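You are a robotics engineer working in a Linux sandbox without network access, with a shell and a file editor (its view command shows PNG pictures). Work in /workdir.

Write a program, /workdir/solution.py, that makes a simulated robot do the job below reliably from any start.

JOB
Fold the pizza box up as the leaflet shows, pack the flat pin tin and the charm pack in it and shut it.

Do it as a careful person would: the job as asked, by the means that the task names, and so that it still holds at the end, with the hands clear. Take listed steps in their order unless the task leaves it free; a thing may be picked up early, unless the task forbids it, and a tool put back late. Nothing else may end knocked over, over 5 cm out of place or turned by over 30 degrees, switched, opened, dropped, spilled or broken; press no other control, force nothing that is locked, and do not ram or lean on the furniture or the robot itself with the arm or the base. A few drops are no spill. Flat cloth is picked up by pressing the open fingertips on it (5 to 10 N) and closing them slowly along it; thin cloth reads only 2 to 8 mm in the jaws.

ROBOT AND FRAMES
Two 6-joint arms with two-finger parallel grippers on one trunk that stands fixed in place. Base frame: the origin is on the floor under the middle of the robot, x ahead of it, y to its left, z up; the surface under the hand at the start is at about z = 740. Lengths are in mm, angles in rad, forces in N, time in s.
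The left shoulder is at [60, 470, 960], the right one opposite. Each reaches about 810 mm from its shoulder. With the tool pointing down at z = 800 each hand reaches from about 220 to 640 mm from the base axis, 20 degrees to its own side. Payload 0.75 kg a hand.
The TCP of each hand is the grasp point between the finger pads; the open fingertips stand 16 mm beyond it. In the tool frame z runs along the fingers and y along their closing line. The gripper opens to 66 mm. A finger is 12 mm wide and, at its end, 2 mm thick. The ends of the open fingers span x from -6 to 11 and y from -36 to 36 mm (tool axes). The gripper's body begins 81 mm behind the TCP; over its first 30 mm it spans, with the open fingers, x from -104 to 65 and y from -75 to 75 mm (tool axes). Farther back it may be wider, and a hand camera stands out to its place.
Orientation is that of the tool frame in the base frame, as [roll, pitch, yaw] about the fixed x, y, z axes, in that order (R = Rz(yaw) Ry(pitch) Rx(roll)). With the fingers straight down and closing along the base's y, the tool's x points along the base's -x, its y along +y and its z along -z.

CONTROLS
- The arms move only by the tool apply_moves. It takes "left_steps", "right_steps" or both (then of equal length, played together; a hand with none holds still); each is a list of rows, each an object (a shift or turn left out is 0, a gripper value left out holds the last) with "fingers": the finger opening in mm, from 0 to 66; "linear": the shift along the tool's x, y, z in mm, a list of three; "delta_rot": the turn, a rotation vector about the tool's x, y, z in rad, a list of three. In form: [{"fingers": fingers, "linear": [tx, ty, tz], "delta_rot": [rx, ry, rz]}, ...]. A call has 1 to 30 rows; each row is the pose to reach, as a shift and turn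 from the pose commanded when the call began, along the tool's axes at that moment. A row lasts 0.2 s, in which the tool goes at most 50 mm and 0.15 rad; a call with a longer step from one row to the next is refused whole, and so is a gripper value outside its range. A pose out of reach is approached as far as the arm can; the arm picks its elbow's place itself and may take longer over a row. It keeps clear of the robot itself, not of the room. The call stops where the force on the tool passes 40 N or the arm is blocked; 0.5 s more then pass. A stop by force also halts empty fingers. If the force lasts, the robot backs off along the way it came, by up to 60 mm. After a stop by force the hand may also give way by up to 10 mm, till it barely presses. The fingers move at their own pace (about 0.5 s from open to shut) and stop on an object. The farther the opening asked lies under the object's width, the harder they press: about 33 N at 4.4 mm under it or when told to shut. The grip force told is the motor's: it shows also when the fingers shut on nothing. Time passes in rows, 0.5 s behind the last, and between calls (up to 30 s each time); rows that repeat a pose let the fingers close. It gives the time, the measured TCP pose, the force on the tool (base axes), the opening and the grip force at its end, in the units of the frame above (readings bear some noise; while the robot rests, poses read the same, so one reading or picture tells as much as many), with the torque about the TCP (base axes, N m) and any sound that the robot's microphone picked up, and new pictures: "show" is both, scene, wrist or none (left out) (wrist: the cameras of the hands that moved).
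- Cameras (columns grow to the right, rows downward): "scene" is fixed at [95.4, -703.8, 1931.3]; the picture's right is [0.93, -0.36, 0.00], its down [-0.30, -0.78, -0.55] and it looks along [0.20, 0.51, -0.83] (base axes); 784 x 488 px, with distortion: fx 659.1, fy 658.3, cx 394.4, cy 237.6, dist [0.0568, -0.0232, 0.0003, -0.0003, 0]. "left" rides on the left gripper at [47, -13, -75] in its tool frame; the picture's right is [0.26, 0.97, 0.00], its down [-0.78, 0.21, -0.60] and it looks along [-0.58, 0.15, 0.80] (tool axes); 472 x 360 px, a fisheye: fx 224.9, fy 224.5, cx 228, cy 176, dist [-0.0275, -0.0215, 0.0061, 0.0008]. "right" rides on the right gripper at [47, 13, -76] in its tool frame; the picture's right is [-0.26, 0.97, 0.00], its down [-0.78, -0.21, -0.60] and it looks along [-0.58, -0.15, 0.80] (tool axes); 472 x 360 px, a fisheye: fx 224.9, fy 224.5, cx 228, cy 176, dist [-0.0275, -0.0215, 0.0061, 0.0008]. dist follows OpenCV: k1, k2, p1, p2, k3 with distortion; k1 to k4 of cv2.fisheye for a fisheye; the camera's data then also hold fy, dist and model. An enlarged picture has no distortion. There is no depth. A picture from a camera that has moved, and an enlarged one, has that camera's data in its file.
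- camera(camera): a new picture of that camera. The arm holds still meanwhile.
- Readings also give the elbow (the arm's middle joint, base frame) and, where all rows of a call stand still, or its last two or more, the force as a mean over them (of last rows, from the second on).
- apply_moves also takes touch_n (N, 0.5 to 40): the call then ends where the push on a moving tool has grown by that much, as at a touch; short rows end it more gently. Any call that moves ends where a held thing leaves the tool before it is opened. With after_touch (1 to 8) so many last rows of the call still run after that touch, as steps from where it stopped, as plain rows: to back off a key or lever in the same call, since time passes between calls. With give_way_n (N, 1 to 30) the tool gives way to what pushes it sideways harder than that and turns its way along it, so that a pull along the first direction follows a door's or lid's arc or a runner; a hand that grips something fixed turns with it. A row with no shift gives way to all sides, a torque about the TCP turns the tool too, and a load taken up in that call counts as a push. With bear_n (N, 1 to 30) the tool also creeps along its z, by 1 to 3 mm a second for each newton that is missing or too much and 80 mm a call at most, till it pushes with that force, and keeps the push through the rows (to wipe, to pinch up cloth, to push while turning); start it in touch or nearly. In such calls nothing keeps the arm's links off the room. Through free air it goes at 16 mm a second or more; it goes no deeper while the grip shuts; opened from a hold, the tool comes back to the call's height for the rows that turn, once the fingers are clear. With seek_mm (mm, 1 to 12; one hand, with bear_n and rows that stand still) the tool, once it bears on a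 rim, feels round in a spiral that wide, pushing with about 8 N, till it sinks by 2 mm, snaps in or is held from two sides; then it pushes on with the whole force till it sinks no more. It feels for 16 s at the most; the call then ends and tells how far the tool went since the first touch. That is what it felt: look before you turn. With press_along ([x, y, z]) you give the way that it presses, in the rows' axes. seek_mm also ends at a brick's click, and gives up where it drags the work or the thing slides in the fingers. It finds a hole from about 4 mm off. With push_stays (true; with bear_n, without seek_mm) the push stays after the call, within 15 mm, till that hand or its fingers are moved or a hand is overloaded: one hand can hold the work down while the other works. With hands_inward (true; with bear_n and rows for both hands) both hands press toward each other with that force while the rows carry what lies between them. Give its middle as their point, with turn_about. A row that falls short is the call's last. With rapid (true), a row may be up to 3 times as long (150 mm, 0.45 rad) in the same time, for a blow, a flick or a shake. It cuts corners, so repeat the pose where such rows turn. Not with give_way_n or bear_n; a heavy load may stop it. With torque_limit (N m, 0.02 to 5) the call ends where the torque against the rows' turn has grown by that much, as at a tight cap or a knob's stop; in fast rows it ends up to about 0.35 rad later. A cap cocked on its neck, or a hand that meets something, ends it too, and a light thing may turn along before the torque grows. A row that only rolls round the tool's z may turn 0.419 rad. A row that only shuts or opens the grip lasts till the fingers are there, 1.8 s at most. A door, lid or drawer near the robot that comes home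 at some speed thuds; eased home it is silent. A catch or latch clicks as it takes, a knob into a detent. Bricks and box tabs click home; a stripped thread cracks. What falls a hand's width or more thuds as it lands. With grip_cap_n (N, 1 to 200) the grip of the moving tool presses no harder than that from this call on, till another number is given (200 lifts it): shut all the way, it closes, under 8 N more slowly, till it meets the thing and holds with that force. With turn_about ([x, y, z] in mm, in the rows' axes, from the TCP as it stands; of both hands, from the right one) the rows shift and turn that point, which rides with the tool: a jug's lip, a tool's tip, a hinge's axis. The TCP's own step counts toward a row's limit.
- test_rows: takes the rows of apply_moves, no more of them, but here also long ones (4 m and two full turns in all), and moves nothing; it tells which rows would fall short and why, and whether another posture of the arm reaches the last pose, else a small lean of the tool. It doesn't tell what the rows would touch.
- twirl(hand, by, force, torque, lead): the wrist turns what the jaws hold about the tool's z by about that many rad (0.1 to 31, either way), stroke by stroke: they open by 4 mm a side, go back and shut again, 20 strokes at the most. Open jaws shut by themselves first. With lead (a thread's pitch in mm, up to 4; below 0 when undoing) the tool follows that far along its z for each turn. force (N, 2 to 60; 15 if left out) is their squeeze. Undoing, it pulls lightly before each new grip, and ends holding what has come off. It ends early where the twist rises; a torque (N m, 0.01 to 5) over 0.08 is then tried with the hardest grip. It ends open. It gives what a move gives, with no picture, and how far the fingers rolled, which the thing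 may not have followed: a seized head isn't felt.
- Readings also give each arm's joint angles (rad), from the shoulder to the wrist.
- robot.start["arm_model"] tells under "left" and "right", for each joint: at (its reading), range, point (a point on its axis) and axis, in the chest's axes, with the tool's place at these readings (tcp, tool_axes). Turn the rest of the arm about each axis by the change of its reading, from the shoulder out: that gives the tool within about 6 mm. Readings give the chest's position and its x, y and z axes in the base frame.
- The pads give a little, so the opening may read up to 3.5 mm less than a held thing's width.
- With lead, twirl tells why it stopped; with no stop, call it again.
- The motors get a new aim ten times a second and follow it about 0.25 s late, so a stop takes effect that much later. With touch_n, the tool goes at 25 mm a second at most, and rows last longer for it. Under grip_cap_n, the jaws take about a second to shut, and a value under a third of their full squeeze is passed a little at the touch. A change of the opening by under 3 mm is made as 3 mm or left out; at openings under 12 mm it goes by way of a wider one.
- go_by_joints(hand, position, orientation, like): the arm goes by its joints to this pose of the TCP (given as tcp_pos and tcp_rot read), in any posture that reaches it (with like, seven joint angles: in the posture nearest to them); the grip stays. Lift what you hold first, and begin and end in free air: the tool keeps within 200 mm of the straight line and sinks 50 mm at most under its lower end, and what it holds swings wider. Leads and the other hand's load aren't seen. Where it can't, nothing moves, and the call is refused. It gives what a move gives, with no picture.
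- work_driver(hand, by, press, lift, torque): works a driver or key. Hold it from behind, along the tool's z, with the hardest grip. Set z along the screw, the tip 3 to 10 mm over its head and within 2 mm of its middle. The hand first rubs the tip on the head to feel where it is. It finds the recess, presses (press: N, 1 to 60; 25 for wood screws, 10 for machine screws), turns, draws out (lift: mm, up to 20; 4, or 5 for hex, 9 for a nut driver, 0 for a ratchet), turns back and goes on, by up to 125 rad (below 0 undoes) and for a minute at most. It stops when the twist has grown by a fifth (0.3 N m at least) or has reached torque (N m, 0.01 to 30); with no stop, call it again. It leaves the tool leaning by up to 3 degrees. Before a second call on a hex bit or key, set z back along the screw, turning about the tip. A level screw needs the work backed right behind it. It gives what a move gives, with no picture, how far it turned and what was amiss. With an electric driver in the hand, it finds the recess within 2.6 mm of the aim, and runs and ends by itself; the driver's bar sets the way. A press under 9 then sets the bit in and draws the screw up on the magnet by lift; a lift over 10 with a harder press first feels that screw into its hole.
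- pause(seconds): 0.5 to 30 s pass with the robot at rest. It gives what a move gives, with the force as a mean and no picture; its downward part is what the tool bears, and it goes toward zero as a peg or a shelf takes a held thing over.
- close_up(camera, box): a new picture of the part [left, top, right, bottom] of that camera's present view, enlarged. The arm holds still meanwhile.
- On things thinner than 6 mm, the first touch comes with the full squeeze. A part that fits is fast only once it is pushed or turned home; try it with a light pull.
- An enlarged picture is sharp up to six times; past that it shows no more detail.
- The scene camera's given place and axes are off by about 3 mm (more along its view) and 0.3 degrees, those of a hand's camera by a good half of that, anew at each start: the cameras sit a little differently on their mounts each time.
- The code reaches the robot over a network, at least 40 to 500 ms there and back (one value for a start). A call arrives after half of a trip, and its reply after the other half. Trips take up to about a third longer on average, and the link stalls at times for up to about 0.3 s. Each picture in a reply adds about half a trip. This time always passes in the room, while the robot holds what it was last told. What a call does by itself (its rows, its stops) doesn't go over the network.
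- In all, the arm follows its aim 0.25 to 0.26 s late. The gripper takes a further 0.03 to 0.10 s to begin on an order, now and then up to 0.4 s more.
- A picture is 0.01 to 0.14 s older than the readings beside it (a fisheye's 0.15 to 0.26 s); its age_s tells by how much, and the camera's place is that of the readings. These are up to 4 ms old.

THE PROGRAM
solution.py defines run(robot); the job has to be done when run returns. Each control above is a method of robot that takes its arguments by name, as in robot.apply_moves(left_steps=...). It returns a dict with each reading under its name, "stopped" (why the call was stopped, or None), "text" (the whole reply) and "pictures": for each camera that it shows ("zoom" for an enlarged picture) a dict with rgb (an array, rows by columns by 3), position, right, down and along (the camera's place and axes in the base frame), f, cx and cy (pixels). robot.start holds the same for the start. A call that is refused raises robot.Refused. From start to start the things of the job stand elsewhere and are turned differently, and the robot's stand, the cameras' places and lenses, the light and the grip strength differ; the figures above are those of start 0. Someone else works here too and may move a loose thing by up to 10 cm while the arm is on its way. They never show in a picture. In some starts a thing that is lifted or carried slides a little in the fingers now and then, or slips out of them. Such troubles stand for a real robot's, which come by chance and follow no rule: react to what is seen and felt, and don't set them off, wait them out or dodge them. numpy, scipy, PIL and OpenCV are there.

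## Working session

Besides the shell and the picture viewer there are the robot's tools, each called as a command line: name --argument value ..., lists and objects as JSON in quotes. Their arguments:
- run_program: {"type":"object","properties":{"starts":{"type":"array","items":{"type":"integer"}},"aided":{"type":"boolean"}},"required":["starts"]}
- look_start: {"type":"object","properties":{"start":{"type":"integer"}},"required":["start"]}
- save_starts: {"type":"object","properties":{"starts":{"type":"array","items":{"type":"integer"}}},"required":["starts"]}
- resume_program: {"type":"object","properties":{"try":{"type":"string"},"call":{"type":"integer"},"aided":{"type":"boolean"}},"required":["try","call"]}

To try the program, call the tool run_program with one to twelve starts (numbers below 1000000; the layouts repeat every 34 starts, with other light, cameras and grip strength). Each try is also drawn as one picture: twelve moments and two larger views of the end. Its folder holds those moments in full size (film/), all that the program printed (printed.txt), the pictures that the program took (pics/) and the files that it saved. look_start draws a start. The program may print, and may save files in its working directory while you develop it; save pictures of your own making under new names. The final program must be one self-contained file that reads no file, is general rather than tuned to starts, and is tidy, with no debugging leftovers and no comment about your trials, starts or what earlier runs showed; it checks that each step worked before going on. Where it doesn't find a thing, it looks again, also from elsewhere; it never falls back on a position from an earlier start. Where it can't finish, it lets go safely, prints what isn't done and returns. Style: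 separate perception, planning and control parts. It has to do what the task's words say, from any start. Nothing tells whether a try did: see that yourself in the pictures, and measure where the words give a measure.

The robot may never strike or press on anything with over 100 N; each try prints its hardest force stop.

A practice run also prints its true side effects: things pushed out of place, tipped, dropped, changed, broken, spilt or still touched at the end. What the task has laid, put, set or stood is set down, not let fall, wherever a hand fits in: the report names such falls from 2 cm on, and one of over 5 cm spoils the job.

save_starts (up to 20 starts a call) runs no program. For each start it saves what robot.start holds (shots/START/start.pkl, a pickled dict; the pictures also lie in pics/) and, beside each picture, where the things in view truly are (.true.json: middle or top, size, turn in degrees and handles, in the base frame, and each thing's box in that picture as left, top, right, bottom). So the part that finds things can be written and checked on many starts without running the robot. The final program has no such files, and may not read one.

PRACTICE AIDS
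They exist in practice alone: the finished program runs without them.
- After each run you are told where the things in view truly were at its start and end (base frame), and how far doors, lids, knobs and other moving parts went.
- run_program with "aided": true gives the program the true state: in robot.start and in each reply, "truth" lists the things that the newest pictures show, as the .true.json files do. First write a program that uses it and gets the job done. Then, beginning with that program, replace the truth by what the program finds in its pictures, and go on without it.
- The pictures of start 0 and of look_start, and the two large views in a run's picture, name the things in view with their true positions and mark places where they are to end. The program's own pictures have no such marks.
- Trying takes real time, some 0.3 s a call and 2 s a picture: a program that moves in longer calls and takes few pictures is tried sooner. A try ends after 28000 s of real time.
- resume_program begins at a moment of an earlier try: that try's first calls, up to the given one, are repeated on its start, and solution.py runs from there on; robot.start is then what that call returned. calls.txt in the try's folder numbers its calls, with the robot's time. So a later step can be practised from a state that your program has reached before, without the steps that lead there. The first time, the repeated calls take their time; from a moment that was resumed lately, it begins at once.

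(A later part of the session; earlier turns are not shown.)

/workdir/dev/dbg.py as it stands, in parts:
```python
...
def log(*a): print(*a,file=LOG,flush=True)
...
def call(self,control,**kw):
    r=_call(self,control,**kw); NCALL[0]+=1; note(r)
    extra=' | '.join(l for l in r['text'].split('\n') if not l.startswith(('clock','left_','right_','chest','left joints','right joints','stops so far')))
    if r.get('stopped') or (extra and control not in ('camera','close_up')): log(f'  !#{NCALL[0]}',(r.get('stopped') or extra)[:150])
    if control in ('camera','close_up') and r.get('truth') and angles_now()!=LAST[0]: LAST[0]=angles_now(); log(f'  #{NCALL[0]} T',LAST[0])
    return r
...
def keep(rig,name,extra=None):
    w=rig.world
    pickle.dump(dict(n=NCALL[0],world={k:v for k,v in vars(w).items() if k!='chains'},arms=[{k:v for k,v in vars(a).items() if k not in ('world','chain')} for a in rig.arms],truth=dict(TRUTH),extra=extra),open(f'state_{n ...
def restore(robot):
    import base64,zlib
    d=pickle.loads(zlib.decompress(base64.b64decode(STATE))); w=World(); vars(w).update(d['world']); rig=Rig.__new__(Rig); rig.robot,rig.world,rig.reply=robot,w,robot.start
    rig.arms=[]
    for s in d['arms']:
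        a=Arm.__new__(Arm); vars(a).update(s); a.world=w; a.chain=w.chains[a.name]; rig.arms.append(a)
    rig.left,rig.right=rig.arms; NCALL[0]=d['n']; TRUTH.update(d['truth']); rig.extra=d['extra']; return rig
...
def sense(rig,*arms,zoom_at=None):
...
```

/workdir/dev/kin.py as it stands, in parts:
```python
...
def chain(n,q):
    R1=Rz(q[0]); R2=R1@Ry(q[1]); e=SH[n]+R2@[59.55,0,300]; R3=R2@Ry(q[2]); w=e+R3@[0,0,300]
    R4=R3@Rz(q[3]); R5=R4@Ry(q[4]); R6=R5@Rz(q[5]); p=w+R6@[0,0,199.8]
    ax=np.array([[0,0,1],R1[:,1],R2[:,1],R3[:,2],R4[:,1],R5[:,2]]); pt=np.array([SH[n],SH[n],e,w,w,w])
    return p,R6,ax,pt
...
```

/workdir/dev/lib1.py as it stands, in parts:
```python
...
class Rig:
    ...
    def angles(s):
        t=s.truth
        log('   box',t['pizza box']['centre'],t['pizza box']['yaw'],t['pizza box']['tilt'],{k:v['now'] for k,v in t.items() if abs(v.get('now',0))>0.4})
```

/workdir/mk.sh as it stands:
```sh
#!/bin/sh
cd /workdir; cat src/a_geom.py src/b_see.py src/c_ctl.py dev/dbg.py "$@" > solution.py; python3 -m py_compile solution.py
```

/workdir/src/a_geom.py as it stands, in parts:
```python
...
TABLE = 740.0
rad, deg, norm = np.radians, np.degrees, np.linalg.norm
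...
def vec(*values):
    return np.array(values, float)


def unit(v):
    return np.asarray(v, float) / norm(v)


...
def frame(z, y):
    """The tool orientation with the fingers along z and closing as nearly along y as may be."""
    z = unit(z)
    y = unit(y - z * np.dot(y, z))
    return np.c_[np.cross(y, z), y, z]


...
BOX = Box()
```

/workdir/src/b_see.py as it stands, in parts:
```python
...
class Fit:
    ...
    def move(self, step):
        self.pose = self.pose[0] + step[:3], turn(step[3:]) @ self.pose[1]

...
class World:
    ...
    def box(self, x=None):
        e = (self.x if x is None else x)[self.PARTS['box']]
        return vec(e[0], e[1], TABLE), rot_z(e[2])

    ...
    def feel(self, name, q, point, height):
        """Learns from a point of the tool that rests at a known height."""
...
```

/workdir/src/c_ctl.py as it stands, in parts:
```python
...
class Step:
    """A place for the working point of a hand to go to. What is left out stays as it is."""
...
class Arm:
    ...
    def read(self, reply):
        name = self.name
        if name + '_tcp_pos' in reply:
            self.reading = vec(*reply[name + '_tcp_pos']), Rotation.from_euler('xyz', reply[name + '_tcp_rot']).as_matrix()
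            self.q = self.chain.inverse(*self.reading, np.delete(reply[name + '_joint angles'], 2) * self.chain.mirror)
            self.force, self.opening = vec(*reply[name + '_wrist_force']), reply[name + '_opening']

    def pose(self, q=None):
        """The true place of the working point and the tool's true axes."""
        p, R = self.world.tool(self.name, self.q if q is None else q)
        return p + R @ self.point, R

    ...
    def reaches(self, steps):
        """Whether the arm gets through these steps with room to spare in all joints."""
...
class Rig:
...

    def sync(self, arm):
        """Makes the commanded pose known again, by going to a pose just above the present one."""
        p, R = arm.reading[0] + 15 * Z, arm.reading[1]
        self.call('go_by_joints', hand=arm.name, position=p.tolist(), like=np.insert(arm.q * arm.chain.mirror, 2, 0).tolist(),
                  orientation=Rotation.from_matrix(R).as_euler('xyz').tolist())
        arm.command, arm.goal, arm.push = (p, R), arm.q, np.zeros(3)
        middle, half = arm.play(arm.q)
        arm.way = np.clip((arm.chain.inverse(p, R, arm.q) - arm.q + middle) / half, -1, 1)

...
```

resume_program --try "023_start22" --call 22 --aided true

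```text
start 22: the program ran to its end; ended at 162 s after 70 calls; force stops 0; side effects: none; picture: runs/027_start22/film.png
truly, at the start (base frame, mm): pizza box middle [440.0, -40.0, 741.0], turned -180.0 degrees; flat pin tin middle [493.0, 300.0, 756.0], turned -125.0 degrees; pizza box inside top [440.0, -42.0, 743.0], turned -180.0 degrees; charm pack middle [574.0, 252.0, 756.0], turned -116.0 degrees; pizza box inner wall middle [440.0, 136.0, 741.0], turned to 0.0 degrees (shut 90.0, open 0.0); notions board middle [533.0, 276.0, 744.0], turned -121.0 degrees; pizza box wall top middle [440.0, 109.0, 741.0], turned to -0.0 degrees (shut 90.0, open 0.0); pizza box right side middle [324.0, -40.0, 741.0], turned to 0.0 degrees (shut 90.0, open 0.0); pizza box right back ear middle [324.0, -161.0, 741.0], turned to 0.0 degrees (shut 90.0, open 0.0); pizza box front wall middle [440.0, 81.0, 741.0], turned to -0.0 degrees (shut 90.0, open 0.0); pizza box back wall middle [440.0, -162.0, 741.0], turned to -0.0 degrees (shut 90.0, open 0.0); pizza box right front ear middle [324.0, 82.0, 741.0], turned to -0.0 degrees (shut 90.0, open 0.0); pizza box left front ear middle [556.0, 82.0, 741.0], turned to -0.0 degrees (shut 90.0, open 0.0); pizza box right lid wing middle [334.0, -281.0, 741.0], turned to 0.0 degrees (shut 90.0, open 0.0); pizza box lid middle [440.0, -278.0, 741.0], turned to 0.0 degrees (shut 90.0, open 0.0); pizza box left side middle [556.0, -40.0, 741.0], turned to 0.0 degrees (shut 90.0, open 0.0)
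truly, at the end (base frame, mm): pizza box middle [408.0, -72.0, 742.0], turned -180.0 degrees; flat pin tin middle [493.0, 300.0, 756.0], turned -125.0 degrees; pizza box inside top [408.0, -74.0, 743.0], turned -180.0 degrees; charm pack middle [574.0, 252.0, 756.0], turned -116.0 degrees; pizza box right lid wing middle [303.0, -313.0, 746.0], turned to 12.5 degrees (shut 90.0, open 0.0); pizza box lid middle [408.0, -310.0, 741.0], turned to 0.0 degrees (shut 90.0, open 0.0); pizza box right back ear middle [293.0, -193.0, 746.0], turned to 0.0 degrees (shut 90.0, open 0.0); pizza box lid flap middle [409.0, -421.0, 745.0], turned to 9.1 degrees (shut 90.0, open 0.0); pizza box back wall middle [408.0, -194.0, 742.0], turned to -0.0 degrees (shut 90.0, open 0.0); pizza box left lid wing middle [514.0, -313.0, 744.0], turned to 7.5 degrees (shut 90.0, open 0.0); pizza box right side middle [292.0, -73.0, 746.0], turned to 11.6 degrees (shut 90.0, open 0.0); pizza box left back ear middle [524.0, -193.0, 743.0], turned to 0.1 degrees (shut 90.0, open 0.0); pizza box inner wall middle [408.0, 104.0, 742.0], turned to -0.0 degrees (shut 90.0, open 0.0); notions board middle [533.0, 276.0, 744.0], turned -121.0 degrees; pizza box wall top middle [408.0, 77.0, 742.0], turned to -0.0 degrees (shut 90.0, open 0.0); pizza box right front ear middle [292.0, 50.0, 746.0], turned to 0.0 degrees (shut 90.0, open 0.0)
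truly, parts that move: pizza box inner wall turns from 90 (shut) to 0 (open) degrees: 0 at the start, 0 to 0 on the way, -0 at the end; pizza box wall top turns from 90 (shut) to 0 (open) degrees: -0 at the start, -0 to -0 on the way, -0 at the end; pizza box right side turns from 90 (shut) to 0 (open) degrees: 0 at the start, 0 to 28.5 on the way, 11.6 at the end; pizza box right back ear turns from 90 (shut) to 0 (open) degrees: 0 at the start, 0 to 0 on the way, 0 at the end; pizza box front wall turns from 90 (shut) to 0 (open) degrees: -0 at the start, -0 to 0.3 on the way, 0.1 at the end; pizza box back wall turns from 90 (shut) to 0 (open) degrees: -0 at the start, -0.1 to 0.1 on the way, -0 at the end; pizza box right front ear turns from 90 (shut) to 0 (open) degrees: -0 at the start, -0 to -0 on the way, 0 at the end; pizza box left front ear turns from 90 (shut) to 0 (open) degrees: -0 at the start, -0 to -0 on the way, -0 at the end
```

```bash
cd /workdir && cat runs/027*/log.txt | cut -c1-150
```

```text
-- side+ cap 15 N 24
#23 r hover 5 aim [ 77.5 -50.   11. ] err [-2.5 -2.4 -4.9] rot [-0.3  0.6  0.2] F [-20.9 -12.6   3.3] o 66.0
#24 r press aim [ 77.5 -50.    3. ] err [-0.8 -1.9  1.8] rot [-0.3  0.  -0.4] F [-8.7 -4.8 27.7] o 62.8
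#25 r squeeze aim [ 77.5 -50.    3. ] err [ 3.9 -2.9 -0.3] rot [-0.3 -0.4 -0.2] F [ 4.1  2.4 13.5] o 53.9
  grasp 12.8
#26 r roll 15 aim [ 77.5 -50.    3. ] err [ 3.7 -2.9 -0.8] rot [-0.1 -0.3 -0.2] F [18.8 10.7 11. ] o 53.2
  #27 T [411.0, -89.0, 741.0] 180.0 0 left side=13.4
#28 r roll 30 aim [ 77.5 -50.    3. ] err [-1.2 -2.9 -3. ] rot [-0.4  0.5 -0.1] F [11.7  7.5 11.8] o 40.4
  #29 T [409.0, -89.0, 741.0] 180.0 0 left side=3.8
#30 r roll 45 aim [ 77.5 -50.    3. ] err [-0.1 -2.8 -4.2] rot [ 0.1  0.6 -0.5] F [14.1  9.1  8.1] o 39.4
  #35 T [403.0, -90.0, 742.0] 180.0 0 left side=3.8
-- side- cap 15 N 24
#37 r hover 0 aim [-77.5 -50.   11. ] err [-0.3 -0.6 -0.2] rot [-0.2 -0.   0. ] F [2.5 3.4 5.4] o 65.8
#38 r press aim [-77.5 -50.    3. ] err [-0.7 -0.9  1. ] rot [-0.1  0.2  0. ] F [ 5.1  3.7 29.8] o 65.4
#39 r squeeze aim [-77.5 -50.    3. ] err [-3.  -1.1 -0.4] rot [-0.2  0.3  0.1] F [-7.2 -6.8 22.7] o 59.1
  grasp 12.7
#40 r roll 15 aim [-77.5 -50.    3. ] err [-2.9 -1.2 -0.5] rot [-0.6  0.5  0.2] F [-12.5 -12.9  24.7] o 58.3
  #41 T [401.0, -90.0, 741.0] -180.0 0 right side=14.7 left side=3.8
#42 r roll 30 aim [-77.5 -50.    3. ] err [-2.6 -1.6 -0.5] rot [-0.6  0.1  0.3] F [-13.3 -12.   23. ] o 57.1
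  #43 T [401.0, -90.0, 741.0] 180.0 0 right side=28.5 left side=3.8
#44 r roll 45 aim [-77.5 -50.    3. ] err [-3.1 -1.2 -3. ] rot [-0.2  0.1  0.6] F [-9.4 -6.1 19.3] o 46.4
  #45 T [402.0, -90.0, 741.0] -180.0 0 right side=15.1 left side=3.8
  #49 T [404.0, -90.0, 741.0] 180.0 0 right side=11.4 left side=3.8
-- flap cap 15 N 24
#51 r hover 0 aim [  -0.  -305.7   11. ] err [-0.5 -0.8 -1.4] rot [ 0.  -0.   0.1] F [3.3 0.4 4.2] o 65.8
#52 r press aim [  -0.  -305.7    3. ] err [-0.4 -1.3 -0. ] rot [-0.1 -0.1 -0. ] F [ 3.2  1.2 26.8] o 65.4
#53 r squeeze aim [  -0.  -305.7    3. ] err [-0.2 -6.4 -0.1] rot [-0.5 -0.1  0. ] F [ 1.  -8.  27.5] o 54.8
  grasp 12.4
#54 r roll 15 aim [  -0.  -305.7    3. ] err [-0.7 -4.4 -0.9] rot [-0.4  0.  -0.1] F [-8.9 -7.1 15.1] o 51.4
  #55 T [405.0, -88.0, 742.0] 180.0 0 right side=11.4 left side=3.8 lid flap=12.1
#56 r roll 30 aim [  -0.  -305.7    3. ] err [-0.5 -4.9 -1.4] rot [-0.3  0.2 -0.4] F [-9.9 -6.9 20.2] o 50.5
  #57 T [405.0, -88.0, 742.0] 180.0 0 right side=11.4 left side=3.8 lid flap=24.5
#58 r roll 45 aim [  -0.  -305.7    3. ] err [-1.5 -4.5 -3.6] rot [-0.4  0.3 -0.6] F [-8.  -7.8 17. ] o 39.1
  #59 T [405.0, -81.0, 742.0] 180.0 0 right side=11.4 left side=3.8 lid flap=11.5
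  #63 T [405.0, -76.0, 742.0] 180.0 0 right side=11.5 left side=3.8 lid flap=9.1
-- wing+ cap 15 N 24
#65 r hover 0 aim [  64.5 -240.    11. ] err [-1.2 -0.1 -0.7] rot [-0.1  0.1  0.1] F [1.7 0.1 4. ] o 66.0
#66 r press aim [  64.5 -240.     3. ] err [ 0.2 -0.3  0.1] rot [-0.1 -0.2  0.1] F [-7.7 -2.7 24.7] o 64.0
#67 r squeeze aim [  64.5 -240.     3. ] err [ 2.2 -0.3 -0.3] rot [ 0.2 -0.7  0.3] F [ 0.8  0.7 18. ] o 59.1
  grasp 12.8
#68 r roll 15 aim [  64.5 -240.     3. ] err [ 2.2 -0.2 -0.3] rot [ 0.2 -0.5  0.3] F [15.5  4.1 12.2] o 58.3
  #69 T [405.0, -76.0, 742.0] 180.0 0 right side=11.5 left side=3.8 left lid wing=14.3 lid flap=9.1
#70 r roll 30 aim [  64.5 -240.     3. ] err [-3.9 -0.5 -2.5] rot [-0.2  0.5  0.1] F [ 1.8  1.4 12.5] o 42.4
  #71 T [404.0, -76.0, 742.0] 180.0 0 right side=11.5 left side=3.8 left lid wing=7.5 lid flap=9.1
#72 r roll 45 aim [  64.5 -240.     3. ] err [-2.7 -0.5 -3.5] rot [ 0.   0.8 -0.5] F [10.5  6.9  6.6] o 40.9
  #77 T [403.0, -74.0, 742.0] 179.0 0 right side=11.5 left side=3.8 left lid wing=7.5 lid flap=9.1
-- wing- cap 20 N 24
#79 r hover 0 aim [ -64.5 -240.    11. ] err [-0.6 -0.4 -0.4] rot [-0.1  0.2  0.1] F [4.  1.7 4.9] o 65.5
#80 r press aim [ -64.5 -240.     3. ] err [-1.  -0.7  0. ] rot [-0.1  0.2  0.2] F [ 3.2  0.2 25.6] o 64.6
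#81 r squeeze aim [ -64.5 -240.     3. ] err [-3.  -0.6 -0.3] rot [-0.3  0.5  0. ] F [-11.4  -5.4  28.3] o 59.5
  grasp 20.9
#82 r roll 15 aim [ -64.5 -240.     3. ] err [-5.5 -0.8 -0.6] rot [-0.5  0.8  0.1] F [-17.1  -5.6  27.3] o 53.5
  #83 T [402.0, -74.0, 742.0] 179.0 0 right side=11.6 right lid wing=13.8 left side=3.8 left lid wing=7.5 lid flap=9.1
#84 r roll 30 aim [ -64.5 -240.     3. ] err [-8.4 -1.  -2. ] rot [-0.3  1.2  0.2] F [-18.   -5.2  23.8] o 48.8
  #85 T [402.0, -74.0, 742.0] 179.0 0 right side=11.6 right lid wing=25.6 left side=3.8 left lid wing=7.5 lid flap=9.1
#86 r roll 45 aim [ -64.5 -240.     3. ] err [-8.5 -1.1 -2.6] rot [-0.6  1.3  0.5] F [-18.8  -4.4  24. ] o 47.5
  #87 T [402.0, -74.0, 742.0] 179.0 0 right side=11.6 right lid wing=38.0 left side=3.8 left lid wing=7.5 lid flap=9.1
  #91 T [408.0, -72.0, 742.0] -180.0 0 right side=11.6 right lid wing=12.5 left side=3.8 left lid wing=7.5 lid flap=9.1
== state first at call 92
```

```bash
cd /workdir && cat > dev/f1.py <<'E'
def tip(side,opening,x=5.): return vec(x,side*opening/2,15.6)
class Crease:
    WIDTH={'side':49.5,'wing':40.7,'flap':40.5}
    def __init__(self,world,name,along):
        o,B=world.box(); out=BOX.out[name]; self.out=B@out; self.axis=np.cross(self.out,Z)
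        self.origin=o+B@(BOX.pivot[name]*(1,1,0)+np.abs(np.cross(out,Z))*along); self.width=self.WIDTH[name.rstrip('+-')]
    def at(self,p): return self.origin+self.out*p[0]+Z*p[1]
    def face(self,a,r=None):
        r=self.width if r is None else r; a=rad(a)
        return vec(r*np.cos(a)+1.5*np.sin(a),1.5+r*np.sin(a)-1.5*np.cos(a))
    def tool(self,t,lean,flip):
        c=self.out*np.cos(rad(t))+Z*np.sin(rad(t)); z=self.out*np.sin(rad(t))-Z*np.cos(rad(t))
        return frame(z*np.cos(rad(lean))+self.axis*np.sin(rad(lean)),c*flip)
def stroke(cr,a0,a1,tmax=48):
    """(angle, inner tip, tilt, opening)"""
    E=cr.face(a0); d=min(66-(2.5 if a0<15 else 4)-E[0],42); I=vec(-d,3); s=E[1]+.4 if a0<15 else E[1]-2; out=[]; sliding=False; t=0
    for a in np.linspace(a0,a1,int((a1-a0)/3)+2):
        v=cr.face(a)-I; sliding=sliding or a-t>56
        t=max(t,a-85) if sliding else deg(np.arctan2(v[1],v[0])-np.arcsin(s/norm(v)))
        if t>tmax and not sliding: break
        if t<=tmax: out.append((a,I,t,v@vec(np.cos(rad(t)),np.sin(rad(t)))))
        else:
            r=max(d*np.sin(rad(tmax)),20); J=I-vec(min(54-d,(a-85-tmax)*1.),0); v=cr.face(a,r)-J; out.append((a,J,deg(np.arctan2(v[1],v[0])),norm(v)))
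    return out
def fold_pass(rig,arm,name,along,target):
    w=rig.world; cr=Crease(w,name,along); a0=max(deg(w.angles.get(name,0)),0); path=stroke(cr,a0,target if a0>2.5 else 33)
    N,side,excess=(27,6,12) if a0<15 else (22,3,7)
    u=unit((cr.origin-arm.chain.shoulder)*(1,1,0)); sgn=np.sign(u@cr.axis); flip=1 if cr.tool(0,0,1)[:,0]@u<0 else -1
    for lean_ in range(0,50,5):
        x=5. if lean_==0 else 10.
        def step(I,t,g,**k): return Step(cr.at(I),cr.tool(t,sgn*lean_,flip),point=tip(-flip,g,x),**k)
        a,I,t,g=path[0]; wide=vec(0 if a0<15 else 4,0); top=cr.face(a0)[1]
        press=[step(I+wide+(0,top+25),t+8,66,fingers=66),step(I+wide+(0,7),t,66,pace=12),step(I+(0,5),t,66,pace=4),step(I,t,66,pace=4),Step(push=-(N-4)*Z)]
        load=-N*Z-side*cr.out
        fold=[step(I,t,g,fingers=max(g-excess,0),push=load*np.clip((150-a)/20,0,1)) for a,I,t,g in path]; fold[0].wait=6
        rest=.6*(path[-1][0]-20); back=[p for p in path[::-2] if p[0]>=rest]
        a,I,t,g=back[-1]; off=vec(cr.face(rest-8)[0]+6-66,8)
        back=[step(I,t,g,fingers=min(g+2,66),push=-Z*8*np.clip((150-a)/20,0,1)) for a,I,t,g in back]
        back+=[step(I+(0,3),t,g,push=0*Z,pace=4),step(I+(0,3),t,66,fingers=66),step(off,min(t,8),66,pace=10),step(off+(0,55),10,66,pace=25)]
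        if arm.reaches(press+fold+back): break
    log(f'-- {name} from {a0:.0f} to {path[-1][0]:.0f} d {-path[0][1][0]:.0f} tilt {path[-1][2]:.0f} g {path[-1][3]:.0f} lean {lean_}')
    ok=rig.move(arm,*press,tag='press'); w.feel(arm.name,arm.q,arm.point,TABLE+3)
    ok=ok and rig.move(arm,fold[0],grip_cap_n=20) and rig.move(arm,*fold[1:],tag='fold'); rig.call('camera',camera=arm.name)
    ok=ok and (a0>15 or arm.opening>path[-1][3]-excess+2) and rig.move(arm,*back)
    if not ok:
        if rig.reply['stopped']: rig.sync(arm)
        rig.move(arm,Step(push=0*Z,fingers=min(66,arm.opening+4)),Step(arm.pose()[0]+10*Z,pace=5),Step(fingers=66,wait=1),back[-1],tag='recover')
def drag(rig,arm,goal,N=15):
    w=rig.world; o,B=w.box(); spot=vec(-20,-70,0); A=frame(-Z,X); A=A if A[:,0]@Y<0 else frame(-Z,-X)
    arm.point=vec(5,0,15.6); to=vec(*goal,TABLE)+spot
    rig.move(arm,Step(o+B@spot+50*Z,B@A,fingers=66),Step(o+B@spot+10*Z,pace=15),Step(o+B@spot+3*Z,pace=4),Step(push=-N*Z),tag='press')
    u=unit(to-o-B@spot)
    rig.move(arm,Step(push=-N*Z+N*.4*u),Step(to+3*Z,A,pace=12),tag='drag')
    rig.move(arm,Step(push=0*Z),Step(to+60*Z,pace=15),tag='up')
def fold(rig,arm,name,along,target,enough):
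    for i in range(6):
        if deg(rig.world.angles.get(name,0))>enough: break
        fold_pass(rig,arm,name,along,target); sense(rig,arm)
E
cat > dev/e13.py <<'E'
def run(robot):
    rig=restore(robot); L,R=rig.arms; w=rig.world
    for name in ('side+','side-'): fold(rig,R,name,-50,133,66)
    keep(rig,'sides')
E
./mk.sh dev/state.py dev/f1.py dev/e13.py
```

```text
(no output)
```

resume_program --try "023_start22" --call 22 --aided true

```text
start 22: the program ran to its end; ended at 149 s after 58 calls; force stops 0; side effects: none; picture: runs/028_start22/film.png
truly, at the start (base frame, mm): pizza box middle [440.0, -40.0, 741.0], turned -180.0 degrees; flat pin tin middle [493.0, 300.0, 756.0], turned -125.0 degrees; pizza box inside top [440.0, -42.0, 743.0], turned -180.0 degrees; charm pack middle [574.0, 252.0, 756.0], turned -116.0 degrees; pizza box inner wall middle [440.0, 136.0, 741.0], turned to 0.0 degrees (shut 90.0, open 0.0); notions board middle [533.0, 276.0, 744.0], turned -121.0 degrees; pizza box wall top middle [440.0, 109.0, 741.0], turned to -0.0 degrees (shut 90.0, open 0.0); pizza box right side middle [324.0, -40.0, 741.0], turned to 0.0 degrees (shut 90.0, open 0.0); pizza box right back ear middle [324.0, -161.0, 741.0], turned to 0.0 degrees (shut 90.0, open 0.0); pizza box front wall middle [440.0, 81.0, 741.0], turned to -0.0 degrees (shut 90.0, open 0.0); pizza box back wall middle [440.0, -162.0, 741.0], turned to -0.0 degrees (shut 90.0, open 0.0); pizza box right front ear middle [324.0, 82.0, 741.0], turned to -0.0 degrees (shut 90.0, open 0.0); pizza box left front ear middle [556.0, 82.0, 741.0], turned to -0.0 degrees (shut 90.0, open 0.0); pizza box right lid wing middle [334.0, -281.0, 741.0],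 turned to 0.0 degrees (shut 90.0, open 0.0); pizza box lid middle [440.0, -278.0, 741.0], turned to 0.0 degrees (shut 90.0, open 0.0); pizza box left side middle [556.0, -40.0, 741.0], turned to 0.0 degrees (shut 90.0, open 0.0)
truly, at the end (base frame, mm): pizza box middle [351.0, -96.0, 742.0], turned -180.0 degrees; flat pin tin middle [493.0, 300.0, 756.0], turned -125.0 degrees; pizza box inside top [351.0, -98.0, 743.0], turned -180.0 degrees; charm pack middle [574.0, 252.0, 756.0], turned -116.0 degrees; pizza box right side middle [235.0, -96.0, 742.0], turned to 0.0 degrees (shut 90.0, open 0.0); pizza box right back ear middle [235.0, -217.0, 742.0], turned to 0.0 degrees (shut 90.0, open 0.0); pizza box back wall middle [351.0, -218.0, 742.0], turned to -0.0 degrees (shut 90.0, open 0.0); pizza box right front ear middle [235.0, 26.0, 742.0], turned to 0.2 degrees (shut 90.0, open 0.0); pizza box right lid wing middle [245.0, -337.0, 742.0], turned to 0.0 degrees (shut 90.0, open 0.0); pizza box front wall middle [351.0, 25.0, 741.0], turned to 0.0 degrees (shut 90.0, open 0.0); pizza box left side middle [450.0, -96.0, 765.0], turned to 71.7 degrees (shut 90.0, open 0.0); pizza box left back ear middle [451.0, -217.0, 765.0], turned to -1.3 degrees (shut 90.0, open 0.0); pizza box lid middle [351.0, -334.0, 741.0], turned to 0.0 degrees (shut 90.0, open 0.0); pizza box wall top middle [351.0, 53.0, 742.0], turned to 0.0 degrees (shut 90.0, open 0.0); pizza box inner wall middle [351.0, 80.0, 742.0], turned to 0.0 degrees (shut 90.0, open 0.0); pizza box left front ear middle [451.0, 26.0, 765.0], turned to -1.3 degrees (shut 90.0, open 0.0)
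truly, parts that move: pizza box inner wall turns from 90 (shut) to 0 (open) degrees: 0 at the start, 0 to 0 on the way, 0 at the end; pizza box wall top turns from 90 (shut) to 0 (open) degrees: -0 at the start, -0 to -0 on the way, 0 at the end; pizza box right side turns from 90 (shut) to 0 (open) degrees: 0 at the start, 0 to 0 on the way, 0 at the end; pizza box right back ear turns from 90 (shut) to 0 (open) degrees: 0 at the start, 0 to 0 on the way, 0 at the end; pizza box front wall turns from 90 (shut) to 0 (open) degrees: -0 at the start, -0 to 0.2 on the way, 0 at the end; pizza box back wall turns from 90 (shut) to 0 (open) degrees: -0 at the start, -0.1 to 0.1 on the way, -0 at the end; pizza box right front ear turns from 90 (shut) to 0 (open) degrees: -0 at the start, -0 to 0.2 on the way, 0.2 at the end; pizza box left front ear turns from 90 (shut) to 0 (open) degrees: -0 at the start, -1.3 to -0 on the way, -1.3 at the end
```

```bash
cd /workdir; cat runs/028*/log.txt | cut -c1-150
```

```text
-- side+ from 0 to 33 d 14 tilt 23 g 61 lean 0
#23 r press aim [ 77.5 -50.    3. ] err [3.3 0.5 1.5] rot [ 0.2 -0.7  0.1] F [ 4.5  4.6 22.3] o 65.7
#25 r fold aim [ 77.5 -50.    3. ] err [-2.1 -0.7 -0.2] rot [ 0.1  0.7 -0.5] F [16.7 10.4 12.6] o 54.4
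  #26 T [406.0, -89.0, 741.0] 179.0 0 left side=28.7
  #28 T [405.0, -89.0, 742.0] 179.0 0 left side=9.0
-- side+ from 9 to 71 d 14 tilt 46 g 54 lean 0
#30 r press aim [ 77.1 -50.    3. ] err [ 2.7  0.5 -0.1] rot [ 0.1 -0.5 -0.2] F [-12.2  -6.6  24.5] o 63.6
#32 r fold aim [ 77.1 -50.    3. ] err [-1.2 -0.7 -0.1] rot [ 0.8  0.3 -0.5] F [ 4.5 -0.4 29.3] o 44.2
  #33 T [391.0, -90.0, 741.0] 179.0 0 left side=56.1
#34 r recover aim [ 77.8 -50.   63. ] err [-0.4 -0.6 -0.5] rot [-0.  -0.1  0.2] F [-16.2 -11.1   0.8] o 66.0
  #35 T [381.0, -94.0, 742.0] 179.0 0 left side=26.2
-- side+ from 26 to 91 d 17 tilt 47 g 47 lean 0
#37 r press aim [ 74.6 -50.    3. ] err [0.2 0.3 0.3] rot [ 0.1 -0.1 -0. ] F [10.7  7.2 17.7] o 66.0
#39 r fold aim [ 74.6 -50.    3. ] err [0.4 0.  0.4] rot [ 0.7  0.3 -0.4] F [ 8.8  5.  20. ] o 40.6
  #40 T [371.0, -95.0, 741.0] 178.0 0 left side=79.4
  #42 T [368.0, -97.0, 742.0] 179.0 0 left side=40.9
-- side+ from 41 to 133 d 24 tilt 48 g 20 lean 0
#44 r press aim [ 67.9 -50.    3. ] err [-1.   0.8  0. ] rot [ 0.  -0.1 -0.1] F [ 2.   0.6 17.5] o 66.0
  !#46 stopped in row 30 (right hand): the held thing left the tool; the commanded pose is now the measured one
#46 r fold aim [ 69.2 -48.7   3.9] err [0. 0. 0.] rot [0. 0. 0.] F [2.6 1.6 1.6] o 15.3
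  #47 T [367.0, -97.0, 741.0] 179.0 0 left front ear=-1.3 left side=131.4 left back ear=-1.3
#48 r recover aim [ 57.7 -50.   63. ] err [2.6 1.8 8. ] rot [ 0.7 -0.8  0.1] F [-11.8 -10.2   1.2] o 66.0
  #49 T [351.0, -96.0, 742.0] -180.0 0 left front ear=-1.3 left side=71.7 left back ear=-1.3
-- side- from 0 to 33 d 14 tilt 23 g 61 lean 0
  !#51 right hand out of reach, approached as far as the arm can: row 11 (row 11: the arm would meet the robot's body; short by 4.0 mm and 0.0 rad)
#51 r press aim [-75.6 -46.6  13.9] err [0. 0. 0.] rot [0. 0. 0.] F [2.3 3.3 3.8] o 66.0
#53 r recover aim [-81. -50.  63.] err [ 0.1  1.5 -0.6] rot [-0.  -0.7  0.1] F [-1.3 -1.2 -7.1] o 66.0
-- side- from 0 to 33 d 14 tilt 23 g 61 lean 0
  !#56 right hand out of reach, approached as far as the arm can: row 5 (row 5: the arm would meet the robot's body; short by 5.0 mm and 0.017 rad)
#56 r press aim [-77.5 -50.2  12.1] err [0. 0. 0.] rot [0. 0. 0.] F [1.8 3.5 4.9] o 66.0
#58 r recover aim [-81. -50.  63.] err [-0.8  1.3 -0.6] rot [-0.  -0.4  0.5] F [-2.2 -1.  -7.6] o 66.0
-- side- from 0 to 33 d 14 tilt 23 g 61 lean 0
  !#61 right hand out of reach, approached as far as the arm can: row 5 (row 5: the arm would meet the robot's body; short by 5.0 mm and 0.017 rad)
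#61 r press aim [-79.  -49.8  11.9] err [0. 0. 0.] rot [0. 0. 0.] F [1.3 1.4 4.8] o 66.0
#63 r recover aim [-81. -50.  63.] err [-0.6 -0.6 -0.1] rot [ 0.4 -0.5  0.4] F [-1.5 -1.6 -7.6] o 66.0
-- side- from 0 to 33 d 14 tilt 23 g 61 lean 0
  !#66 right hand out of reach, approached as far as the arm can: row 5 (row 5: the arm would meet the robot's body; short by 5.0 mm and 0.017 rad)
#66 r press aim [-78.4 -50.3  12.4] err [0. 0. 0.] rot [0. 0. 0.] F [2.1 2.9 4. ] o 66.0
#68 r recover aim [-81. -50.  63.] err [-1.3  1.  -0.7] rot [ 0.1 -0.7  0.5] F [-1.4 -1.2 -7.2] o 66.0
-- side- from 0 to 33 d 14 tilt 23 g 61 lean 0
  !#71 right hand out of reach, approached as far as the arm can: row 4 (row 4: the arm would meet the robot's body; short by 4.0 mm and 0.017 rad)
#71 r press aim [-78.3 -50.7  12.1] err [0. 0. 0.] rot [0. 0. 0.] F [1.7 3.3 4.7] o 66.0
#73 r recover aim [-81. -50.  63.] err [-1.2  1.4  0.6] rot [ 0.  -0.4  0.5] F [-2.4 -0.7 -7.8] o 66.0
-- side- from 0 to 33 d 14 tilt 23 g 61 lean 0
  !#76 right hand out of reach, approached as far as the arm can: row 5 (row 5: the arm would meet the robot's body; short by 5.0 mm and 0.017 rad)
#76 r press aim [-77.9 -49.4  12.3] err [0. 0. 0.] rot [0. 0. 0.] F [2.9 3.1 5.1] o 66.0
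#78 r recover aim [-81. -50.  63.] err [-0.7  0.1 -0. ] rot [ 0.2 -0.4  0.8] F [-1.2 -1.2 -7.3] o 66.0
== state sides at call 80
```

```bash
cd /workdir && python3 - <<'E'
s=open('dev/f1.py').read()
s=s.replace("N,side,excess=(27,6,12) if a0<15 else (22,3,7)","N,side,excess,cap=(27,6,10,20) if a0<5 else (27,3,8,17) if a0<15 else (24,0,6,15)")
s=s.replace("push=load*np.clip((150-a)/20,0,1))","push=load*np.clip((155-a)/20,0,1))")
a=s.index("    ok=ok and rig.move(arm,fold[0]"); b=s.index("def drag")
s=s[:a]+'''    ok=ok and rig.move(arm,fold[0],grip_cap_n=cap) and rig.move(arm,*fold[1:],tag='fold'); log('  grasp',rig.reply[arm.name+'_grasp_force']); slipped=a0<15 and (not ok or rig.reply[arm.name+'_grasp_force']<5)
    rig.call('camera',camera=arm.name)
    if not ok: rig.sync(arm,3)
    if slipped: back=[Step(push=0*Z,fingers=min(66,arm.opening+4)),Step(arm.pose()[0]+20*Z,pace=5),Step(fingers=66,wait=1),back[-1]]
    if not rig.move(arm,*back): rig.sync(arm,3); rig.move(arm,*back[-2:],tag='recover')
'''+s[b:]
s=s.replace('''        fold_pass(rig,arm,name,along,target); sense''','''        o=rig.world.box()[0]
        if not 388<o[0]<425: drag(rig,arm,(405+(405-o[0])*.3,o[1])); sense(rig,arm)
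        fold_pass(rig,arm,name,along,target); sense''')
s=s.replace("spot=vec(-20,-70,0)","spot=vec(0,-70,0)")
open('dev/f1.py','w').write(s)
s=open('src/c_ctl.py').read()
s=s.replace("def sync(self, arm):","def sync(self, arm, lift=15):").replace("arm.reading[0] + 15 * Z","arm.reading[0] + lift * Z")
open('src/c_ctl.py','w').write(s)
E
./mk.sh dev/state.py dev/f1.py dev/e13.py
```

```text
(no output)
```

resume_program --try "023_start22" --call 22 --aided true

```text
start 22: the program ran to its end; ended at 202 s after 65 calls; force stops 0; side effects: none; picture: runs/029_start22/film.png
truly, at the start (base frame, mm): pizza box middle [440.0, -40.0, 741.0], turned -180.0 degrees; flat pin tin middle [493.0, 300.0, 756.0], turned -125.0 degrees; pizza box inside top [440.0, -42.0, 743.0], turned -180.0 degrees; charm pack middle [574.0, 252.0, 756.0], turned -116.0 degrees; pizza box inner wall middle [440.0, 136.0, 741.0], turned to 0.0 degrees (shut 90.0, open 0.0); notions board middle [533.0, 276.0, 744.0], turned -121.0 degrees; pizza box wall top middle [440.0, 109.0, 741.0], turned to -0.0 degrees (shut 90.0, open 0.0); pizza box right side middle [324.0, -40.0, 741.0], turned to 0.0 degrees (shut 90.0, open 0.0); pizza box right back ear middle [324.0, -161.0, 741.0], turned to 0.0 degrees (shut 90.0, open 0.0); pizza box front wall middle [440.0, 81.0, 741.0], turned to -0.0 degrees (shut 90.0, open 0.0); pizza box back wall middle [440.0, -162.0, 741.0], turned to -0.0 degrees (shut 90.0, open 0.0); pizza box right front ear middle [324.0, 82.0, 741.0], turned to -0.0 degrees (shut 90.0, open 0.0); pizza box left front ear middle [556.0, 82.0, 741.0], turned to -0.0 degrees (shut 90.0, open 0.0); pizza box right lid wing middle [334.0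, -281.0, 741.0], turned to 0.0 degrees (shut 90.0, open 0.0); pizza box lid middle [440.0, -278.0, 741.0], turned to 0.0 degrees (shut 90.0, open 0.0); pizza box left side middle [556.0, -40.0, 741.0], turned to 0.0 degrees (shut 90.0, open 0.0)
truly, at the end (base frame, mm): pizza box middle [426.0, -92.0, 742.0], turned 180.0 degrees; flat pin tin middle [493.0, 300.0, 756.0], turned -125.0 degrees; pizza box inside top [426.0, -94.0, 743.0], turned 180.0 degrees; charm pack middle [574.0, 252.0, 756.0], turned -116.0 degrees; pizza box right side middle [328.0, -92.0, 765.0], turned to 73.8 degrees (shut 90.0, open 0.0); pizza box right back ear middle [326.0, -212.0, 765.0], turned to -1.3 degrees (shut 90.0, open 0.0); pizza box back wall middle [425.0, -214.0, 741.0], turned to -0.0 degrees (shut 90.0, open 0.0); pizza box right front ear middle [328.0, 31.0, 765.0], turned to -1.3 degrees (shut 90.0, open 0.0); pizza box left side middle [524.0, -93.0, 765.0], turned to 74.4 degrees (shut 90.0, open 0.0); pizza box front wall middle [427.0, 29.0, 742.0], turned to 0.1 degrees (shut 90.0, open 0.0); pizza box right lid wing middle [318.0, -332.0, 742.0], turned to 0.0 degrees (shut 90.0, open 0.0); pizza box left back ear middle [524.0, -214.0, 765.0], turned to -1.0 degrees (shut 90.0, open 0.0); pizza box lid middle [425.0, -330.0, 741.0], turned to 0.0 degrees (shut 90.0, open 0.0); pizza box wall top middle [427.0, 57.0, 742.0], turned to -0.0 degrees (shut 90.0, open 0.0); pizza box inner wall middle [428.0, 84.0, 742.0], turned to -0.0 degrees (shut 90.0, open 0.0); pizza box left front ear middle [526.0, 29.0, 765.0], turned to -0.9 degrees (shut 90.0, open 0.0)
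truly, parts that move: pizza box inner wall turns from 90 (shut) to 0 (open) degrees: 0 at the start, 0 to 0 on the way, -0 at the end; pizza box wall top turns from 90 (shut) to 0 (open) degrees: -0 at the start, -0 to -0 on the way, -0 at the end; pizza box right side turns from 90 (shut) to 0 (open) degrees: 0 at the start, 0 to 134.7 on the way, 73.8 at the end; pizza box right back ear turns from 90 (shut) to 0 (open) degrees: 0 at the start, -2.1 to 0.1 on the way, -1.3 at the end; pizza box front wall turns from 90 (shut) to 0 (open) degrees: -0 at the start, -0 to 0.1 on the way, 0.1 at the end; pizza box back wall turns from 90 (shut) to 0 (open) degrees: -0 at the start, -0 to 0.1 on the way, -0 at the end; pizza box right front ear turns from 90 (shut) to 0 (open) degrees: -0 at the start, -2.1 to 0.1 on the way, -1.3 at the end; pizza box left front ear turns from 90 (shut) to 0 (open) degrees: -0 at the start, -3.4 to -0 on the way, -0.9 at the end
```

```bash
cd /workdir && cat runs/029*/log.txt | cut -c1-150 | grep -v ' press'
```

```text
-- side+ from 0 to 33 d 14 tilt 23 g 61 lean 0
#25 r fold aim [ 77.5 -50.    3. ] err [-4.5 -0.5 -1.4] rot [-0.   1.  -0.4] F [12.4  8.8 13.8] o 49.2
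  grasp 0.1
  #26 T [406.0, -89.0, 741.0] 179.0 0 left side=7.3
  #28 T [406.0, -89.0, 742.0] 179.0 0 left side=7.3
-- side+ from 7 to 70 d 14 tilt 47 g 55 lean 0
  !#32 stopped in row 21 (right hand): the held thing left the tool; the commanded pose is now the measured one
#32 r fold aim [ 76.2 -50.    3. ] err [0. 0. 0.] rot [0. 0. 0.] F [-1.4 -0.8  1.7] o 45.1
  grasp 2.5
  #33 T [393.0, -91.0, 741.0] 178.0 0 left side=50.8
  #36 T [392.0, -91.0, 742.0] 178.0 0 left side=24.3
-- side+ from 24 to 89 d 16 tilt 48 g 48 lean 0
#40 r fold aim [ 75.2 -50.    3. ] err [ 1.2 -0.6 -0. ] rot [ 0.5  0.1 -0.3] F [ 7.4  3.  22.1] o 40.6
  grasp 0.1
  #41 T [379.0, -93.0, 741.0] 178.0 0 left side=73.6
  #43 T [376.0, -94.0, 742.0] 178.0 0 left side=38.5
#46 r drag aim [ 39.9 -68.8   3. ] err [-0.7  0.3  0.3] rot [ 0.  -0.2 -0.1] F [-14.8  -8.3  12.1] o 66.0
#47 r up aim [ 39.9 -68.8  60. ] err [ 0.2  0.  -0.6] rot [0.1 0.  0.2] F [-2.4 -1.6 -6.5] o 66.0
  #48 T [408.0, -93.0, 742.0] 179.0 0 left side=38.3
-- side+ from 38 to 133 d 22 tilt 48 g 20 lean 0
#53 r fold aim [ 69.3 -50.    3. ] err [1.3 0.2 0.2] rot [ 0.7  0.4 -0.4] F [ 7.4  4.7 20.1] o 12.6
  grasp 2.5
  #54 T [408.0, -93.0, 741.0] 179.0 0 left front ear=-3.4 left side=136.2 left back ear=-3.4
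  #56 T [402.0, -94.0, 742.0] 180.0 0 left front ear=-1.0 left side=75.1 left back ear=-1.0
-- side- from 0 to 33 d 14 tilt 23 g 61 lean 0
#60 r fold aim [-77.5 -50.    3. ] err [ 0.1 -1.2 -2.5] rot [-0.4  0.   0.4] F [-16.3 -10.3  24.6] o 47.5
  grasp 0.0
  #61 T [406.0, -94.0, 741.0] 180.0 0 right side=5.1 left front ear=-1.0 left side=74.9 left back ear=-1.0
  #63 T [407.0, -94.0, 741.0] 180.0 0 right side=5.1 left front ear=-1.0 left side=74.9 left back ear=-1.0
-- side- from 5 to 68 d 14 tilt 47 g 55 lean 0
  !#67 stopped in row 21 (right hand): the held thing left the tool; the commanded pose is now the measured one
#67 r fold aim [-80.1 -50.9   0.7] err [0. 0. 0.] rot [0. 0. 0.] F [1.3 1.3 2.5] o 46.4
  grasp 0.0
  #68 T [417.0, -93.0, 741.0] 180.0 0 right side=25.1 left front ear=-0.9 left side=74.5 left back ear=-1.0
  #71 T [416.0, -93.0, 742.0] 180.0 0 right side=25.1 left front ear=-0.9 left side=74.5 left back ear=-1.0
-- side- from 25 to 88 d 17 tilt 46 g 48 lean 0
#75 r fold aim [-75. -50.   3.] err [-0.9 -1.5 -0.9] rot [-0.   0.2  0.6] F [-12.   -9.2  25.6] o 43.0
  grasp 4.2
  #76 T [416.0, -93.0, 741.0] 180.0 0 right side=88.9 left front ear=-0.9 left side=74.5 left back ear=-1.0
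  #78 T [419.0, -92.0, 741.0] 180.0 0 right side=45.5 left front ear=-0.9 left side=74.5 left back ear=-1.0
-- side- from 46 to 133 d 26 tilt 48 g 22 lean 0
  !#82 stopped in row 30 (right hand): the held thing left the tool; the commanded pose is now the measured one
#82 r fold aim [-68.6 -51.    1.7] err [0. 0. 0.] rot [0. 0. 0.] F [2.8 1.9 4. ] o 16.1
  grasp 0.8
  #83 T [418.0, -92.0, 741.0] 180.0 0 right side=134.7 right back ear=-1.9 right front ear=-1.9 left front ear=-0.9 left side=74.5 left back ear=-1.0
  #86 T [426.0, -92.0, 742.0] 180.0 0 right side=73.8 right back ear=-1.3 right front ear=-1.3 left front ear=-0.9 left side=74.4 left back ear=-1.0
== state sides at call 87
```

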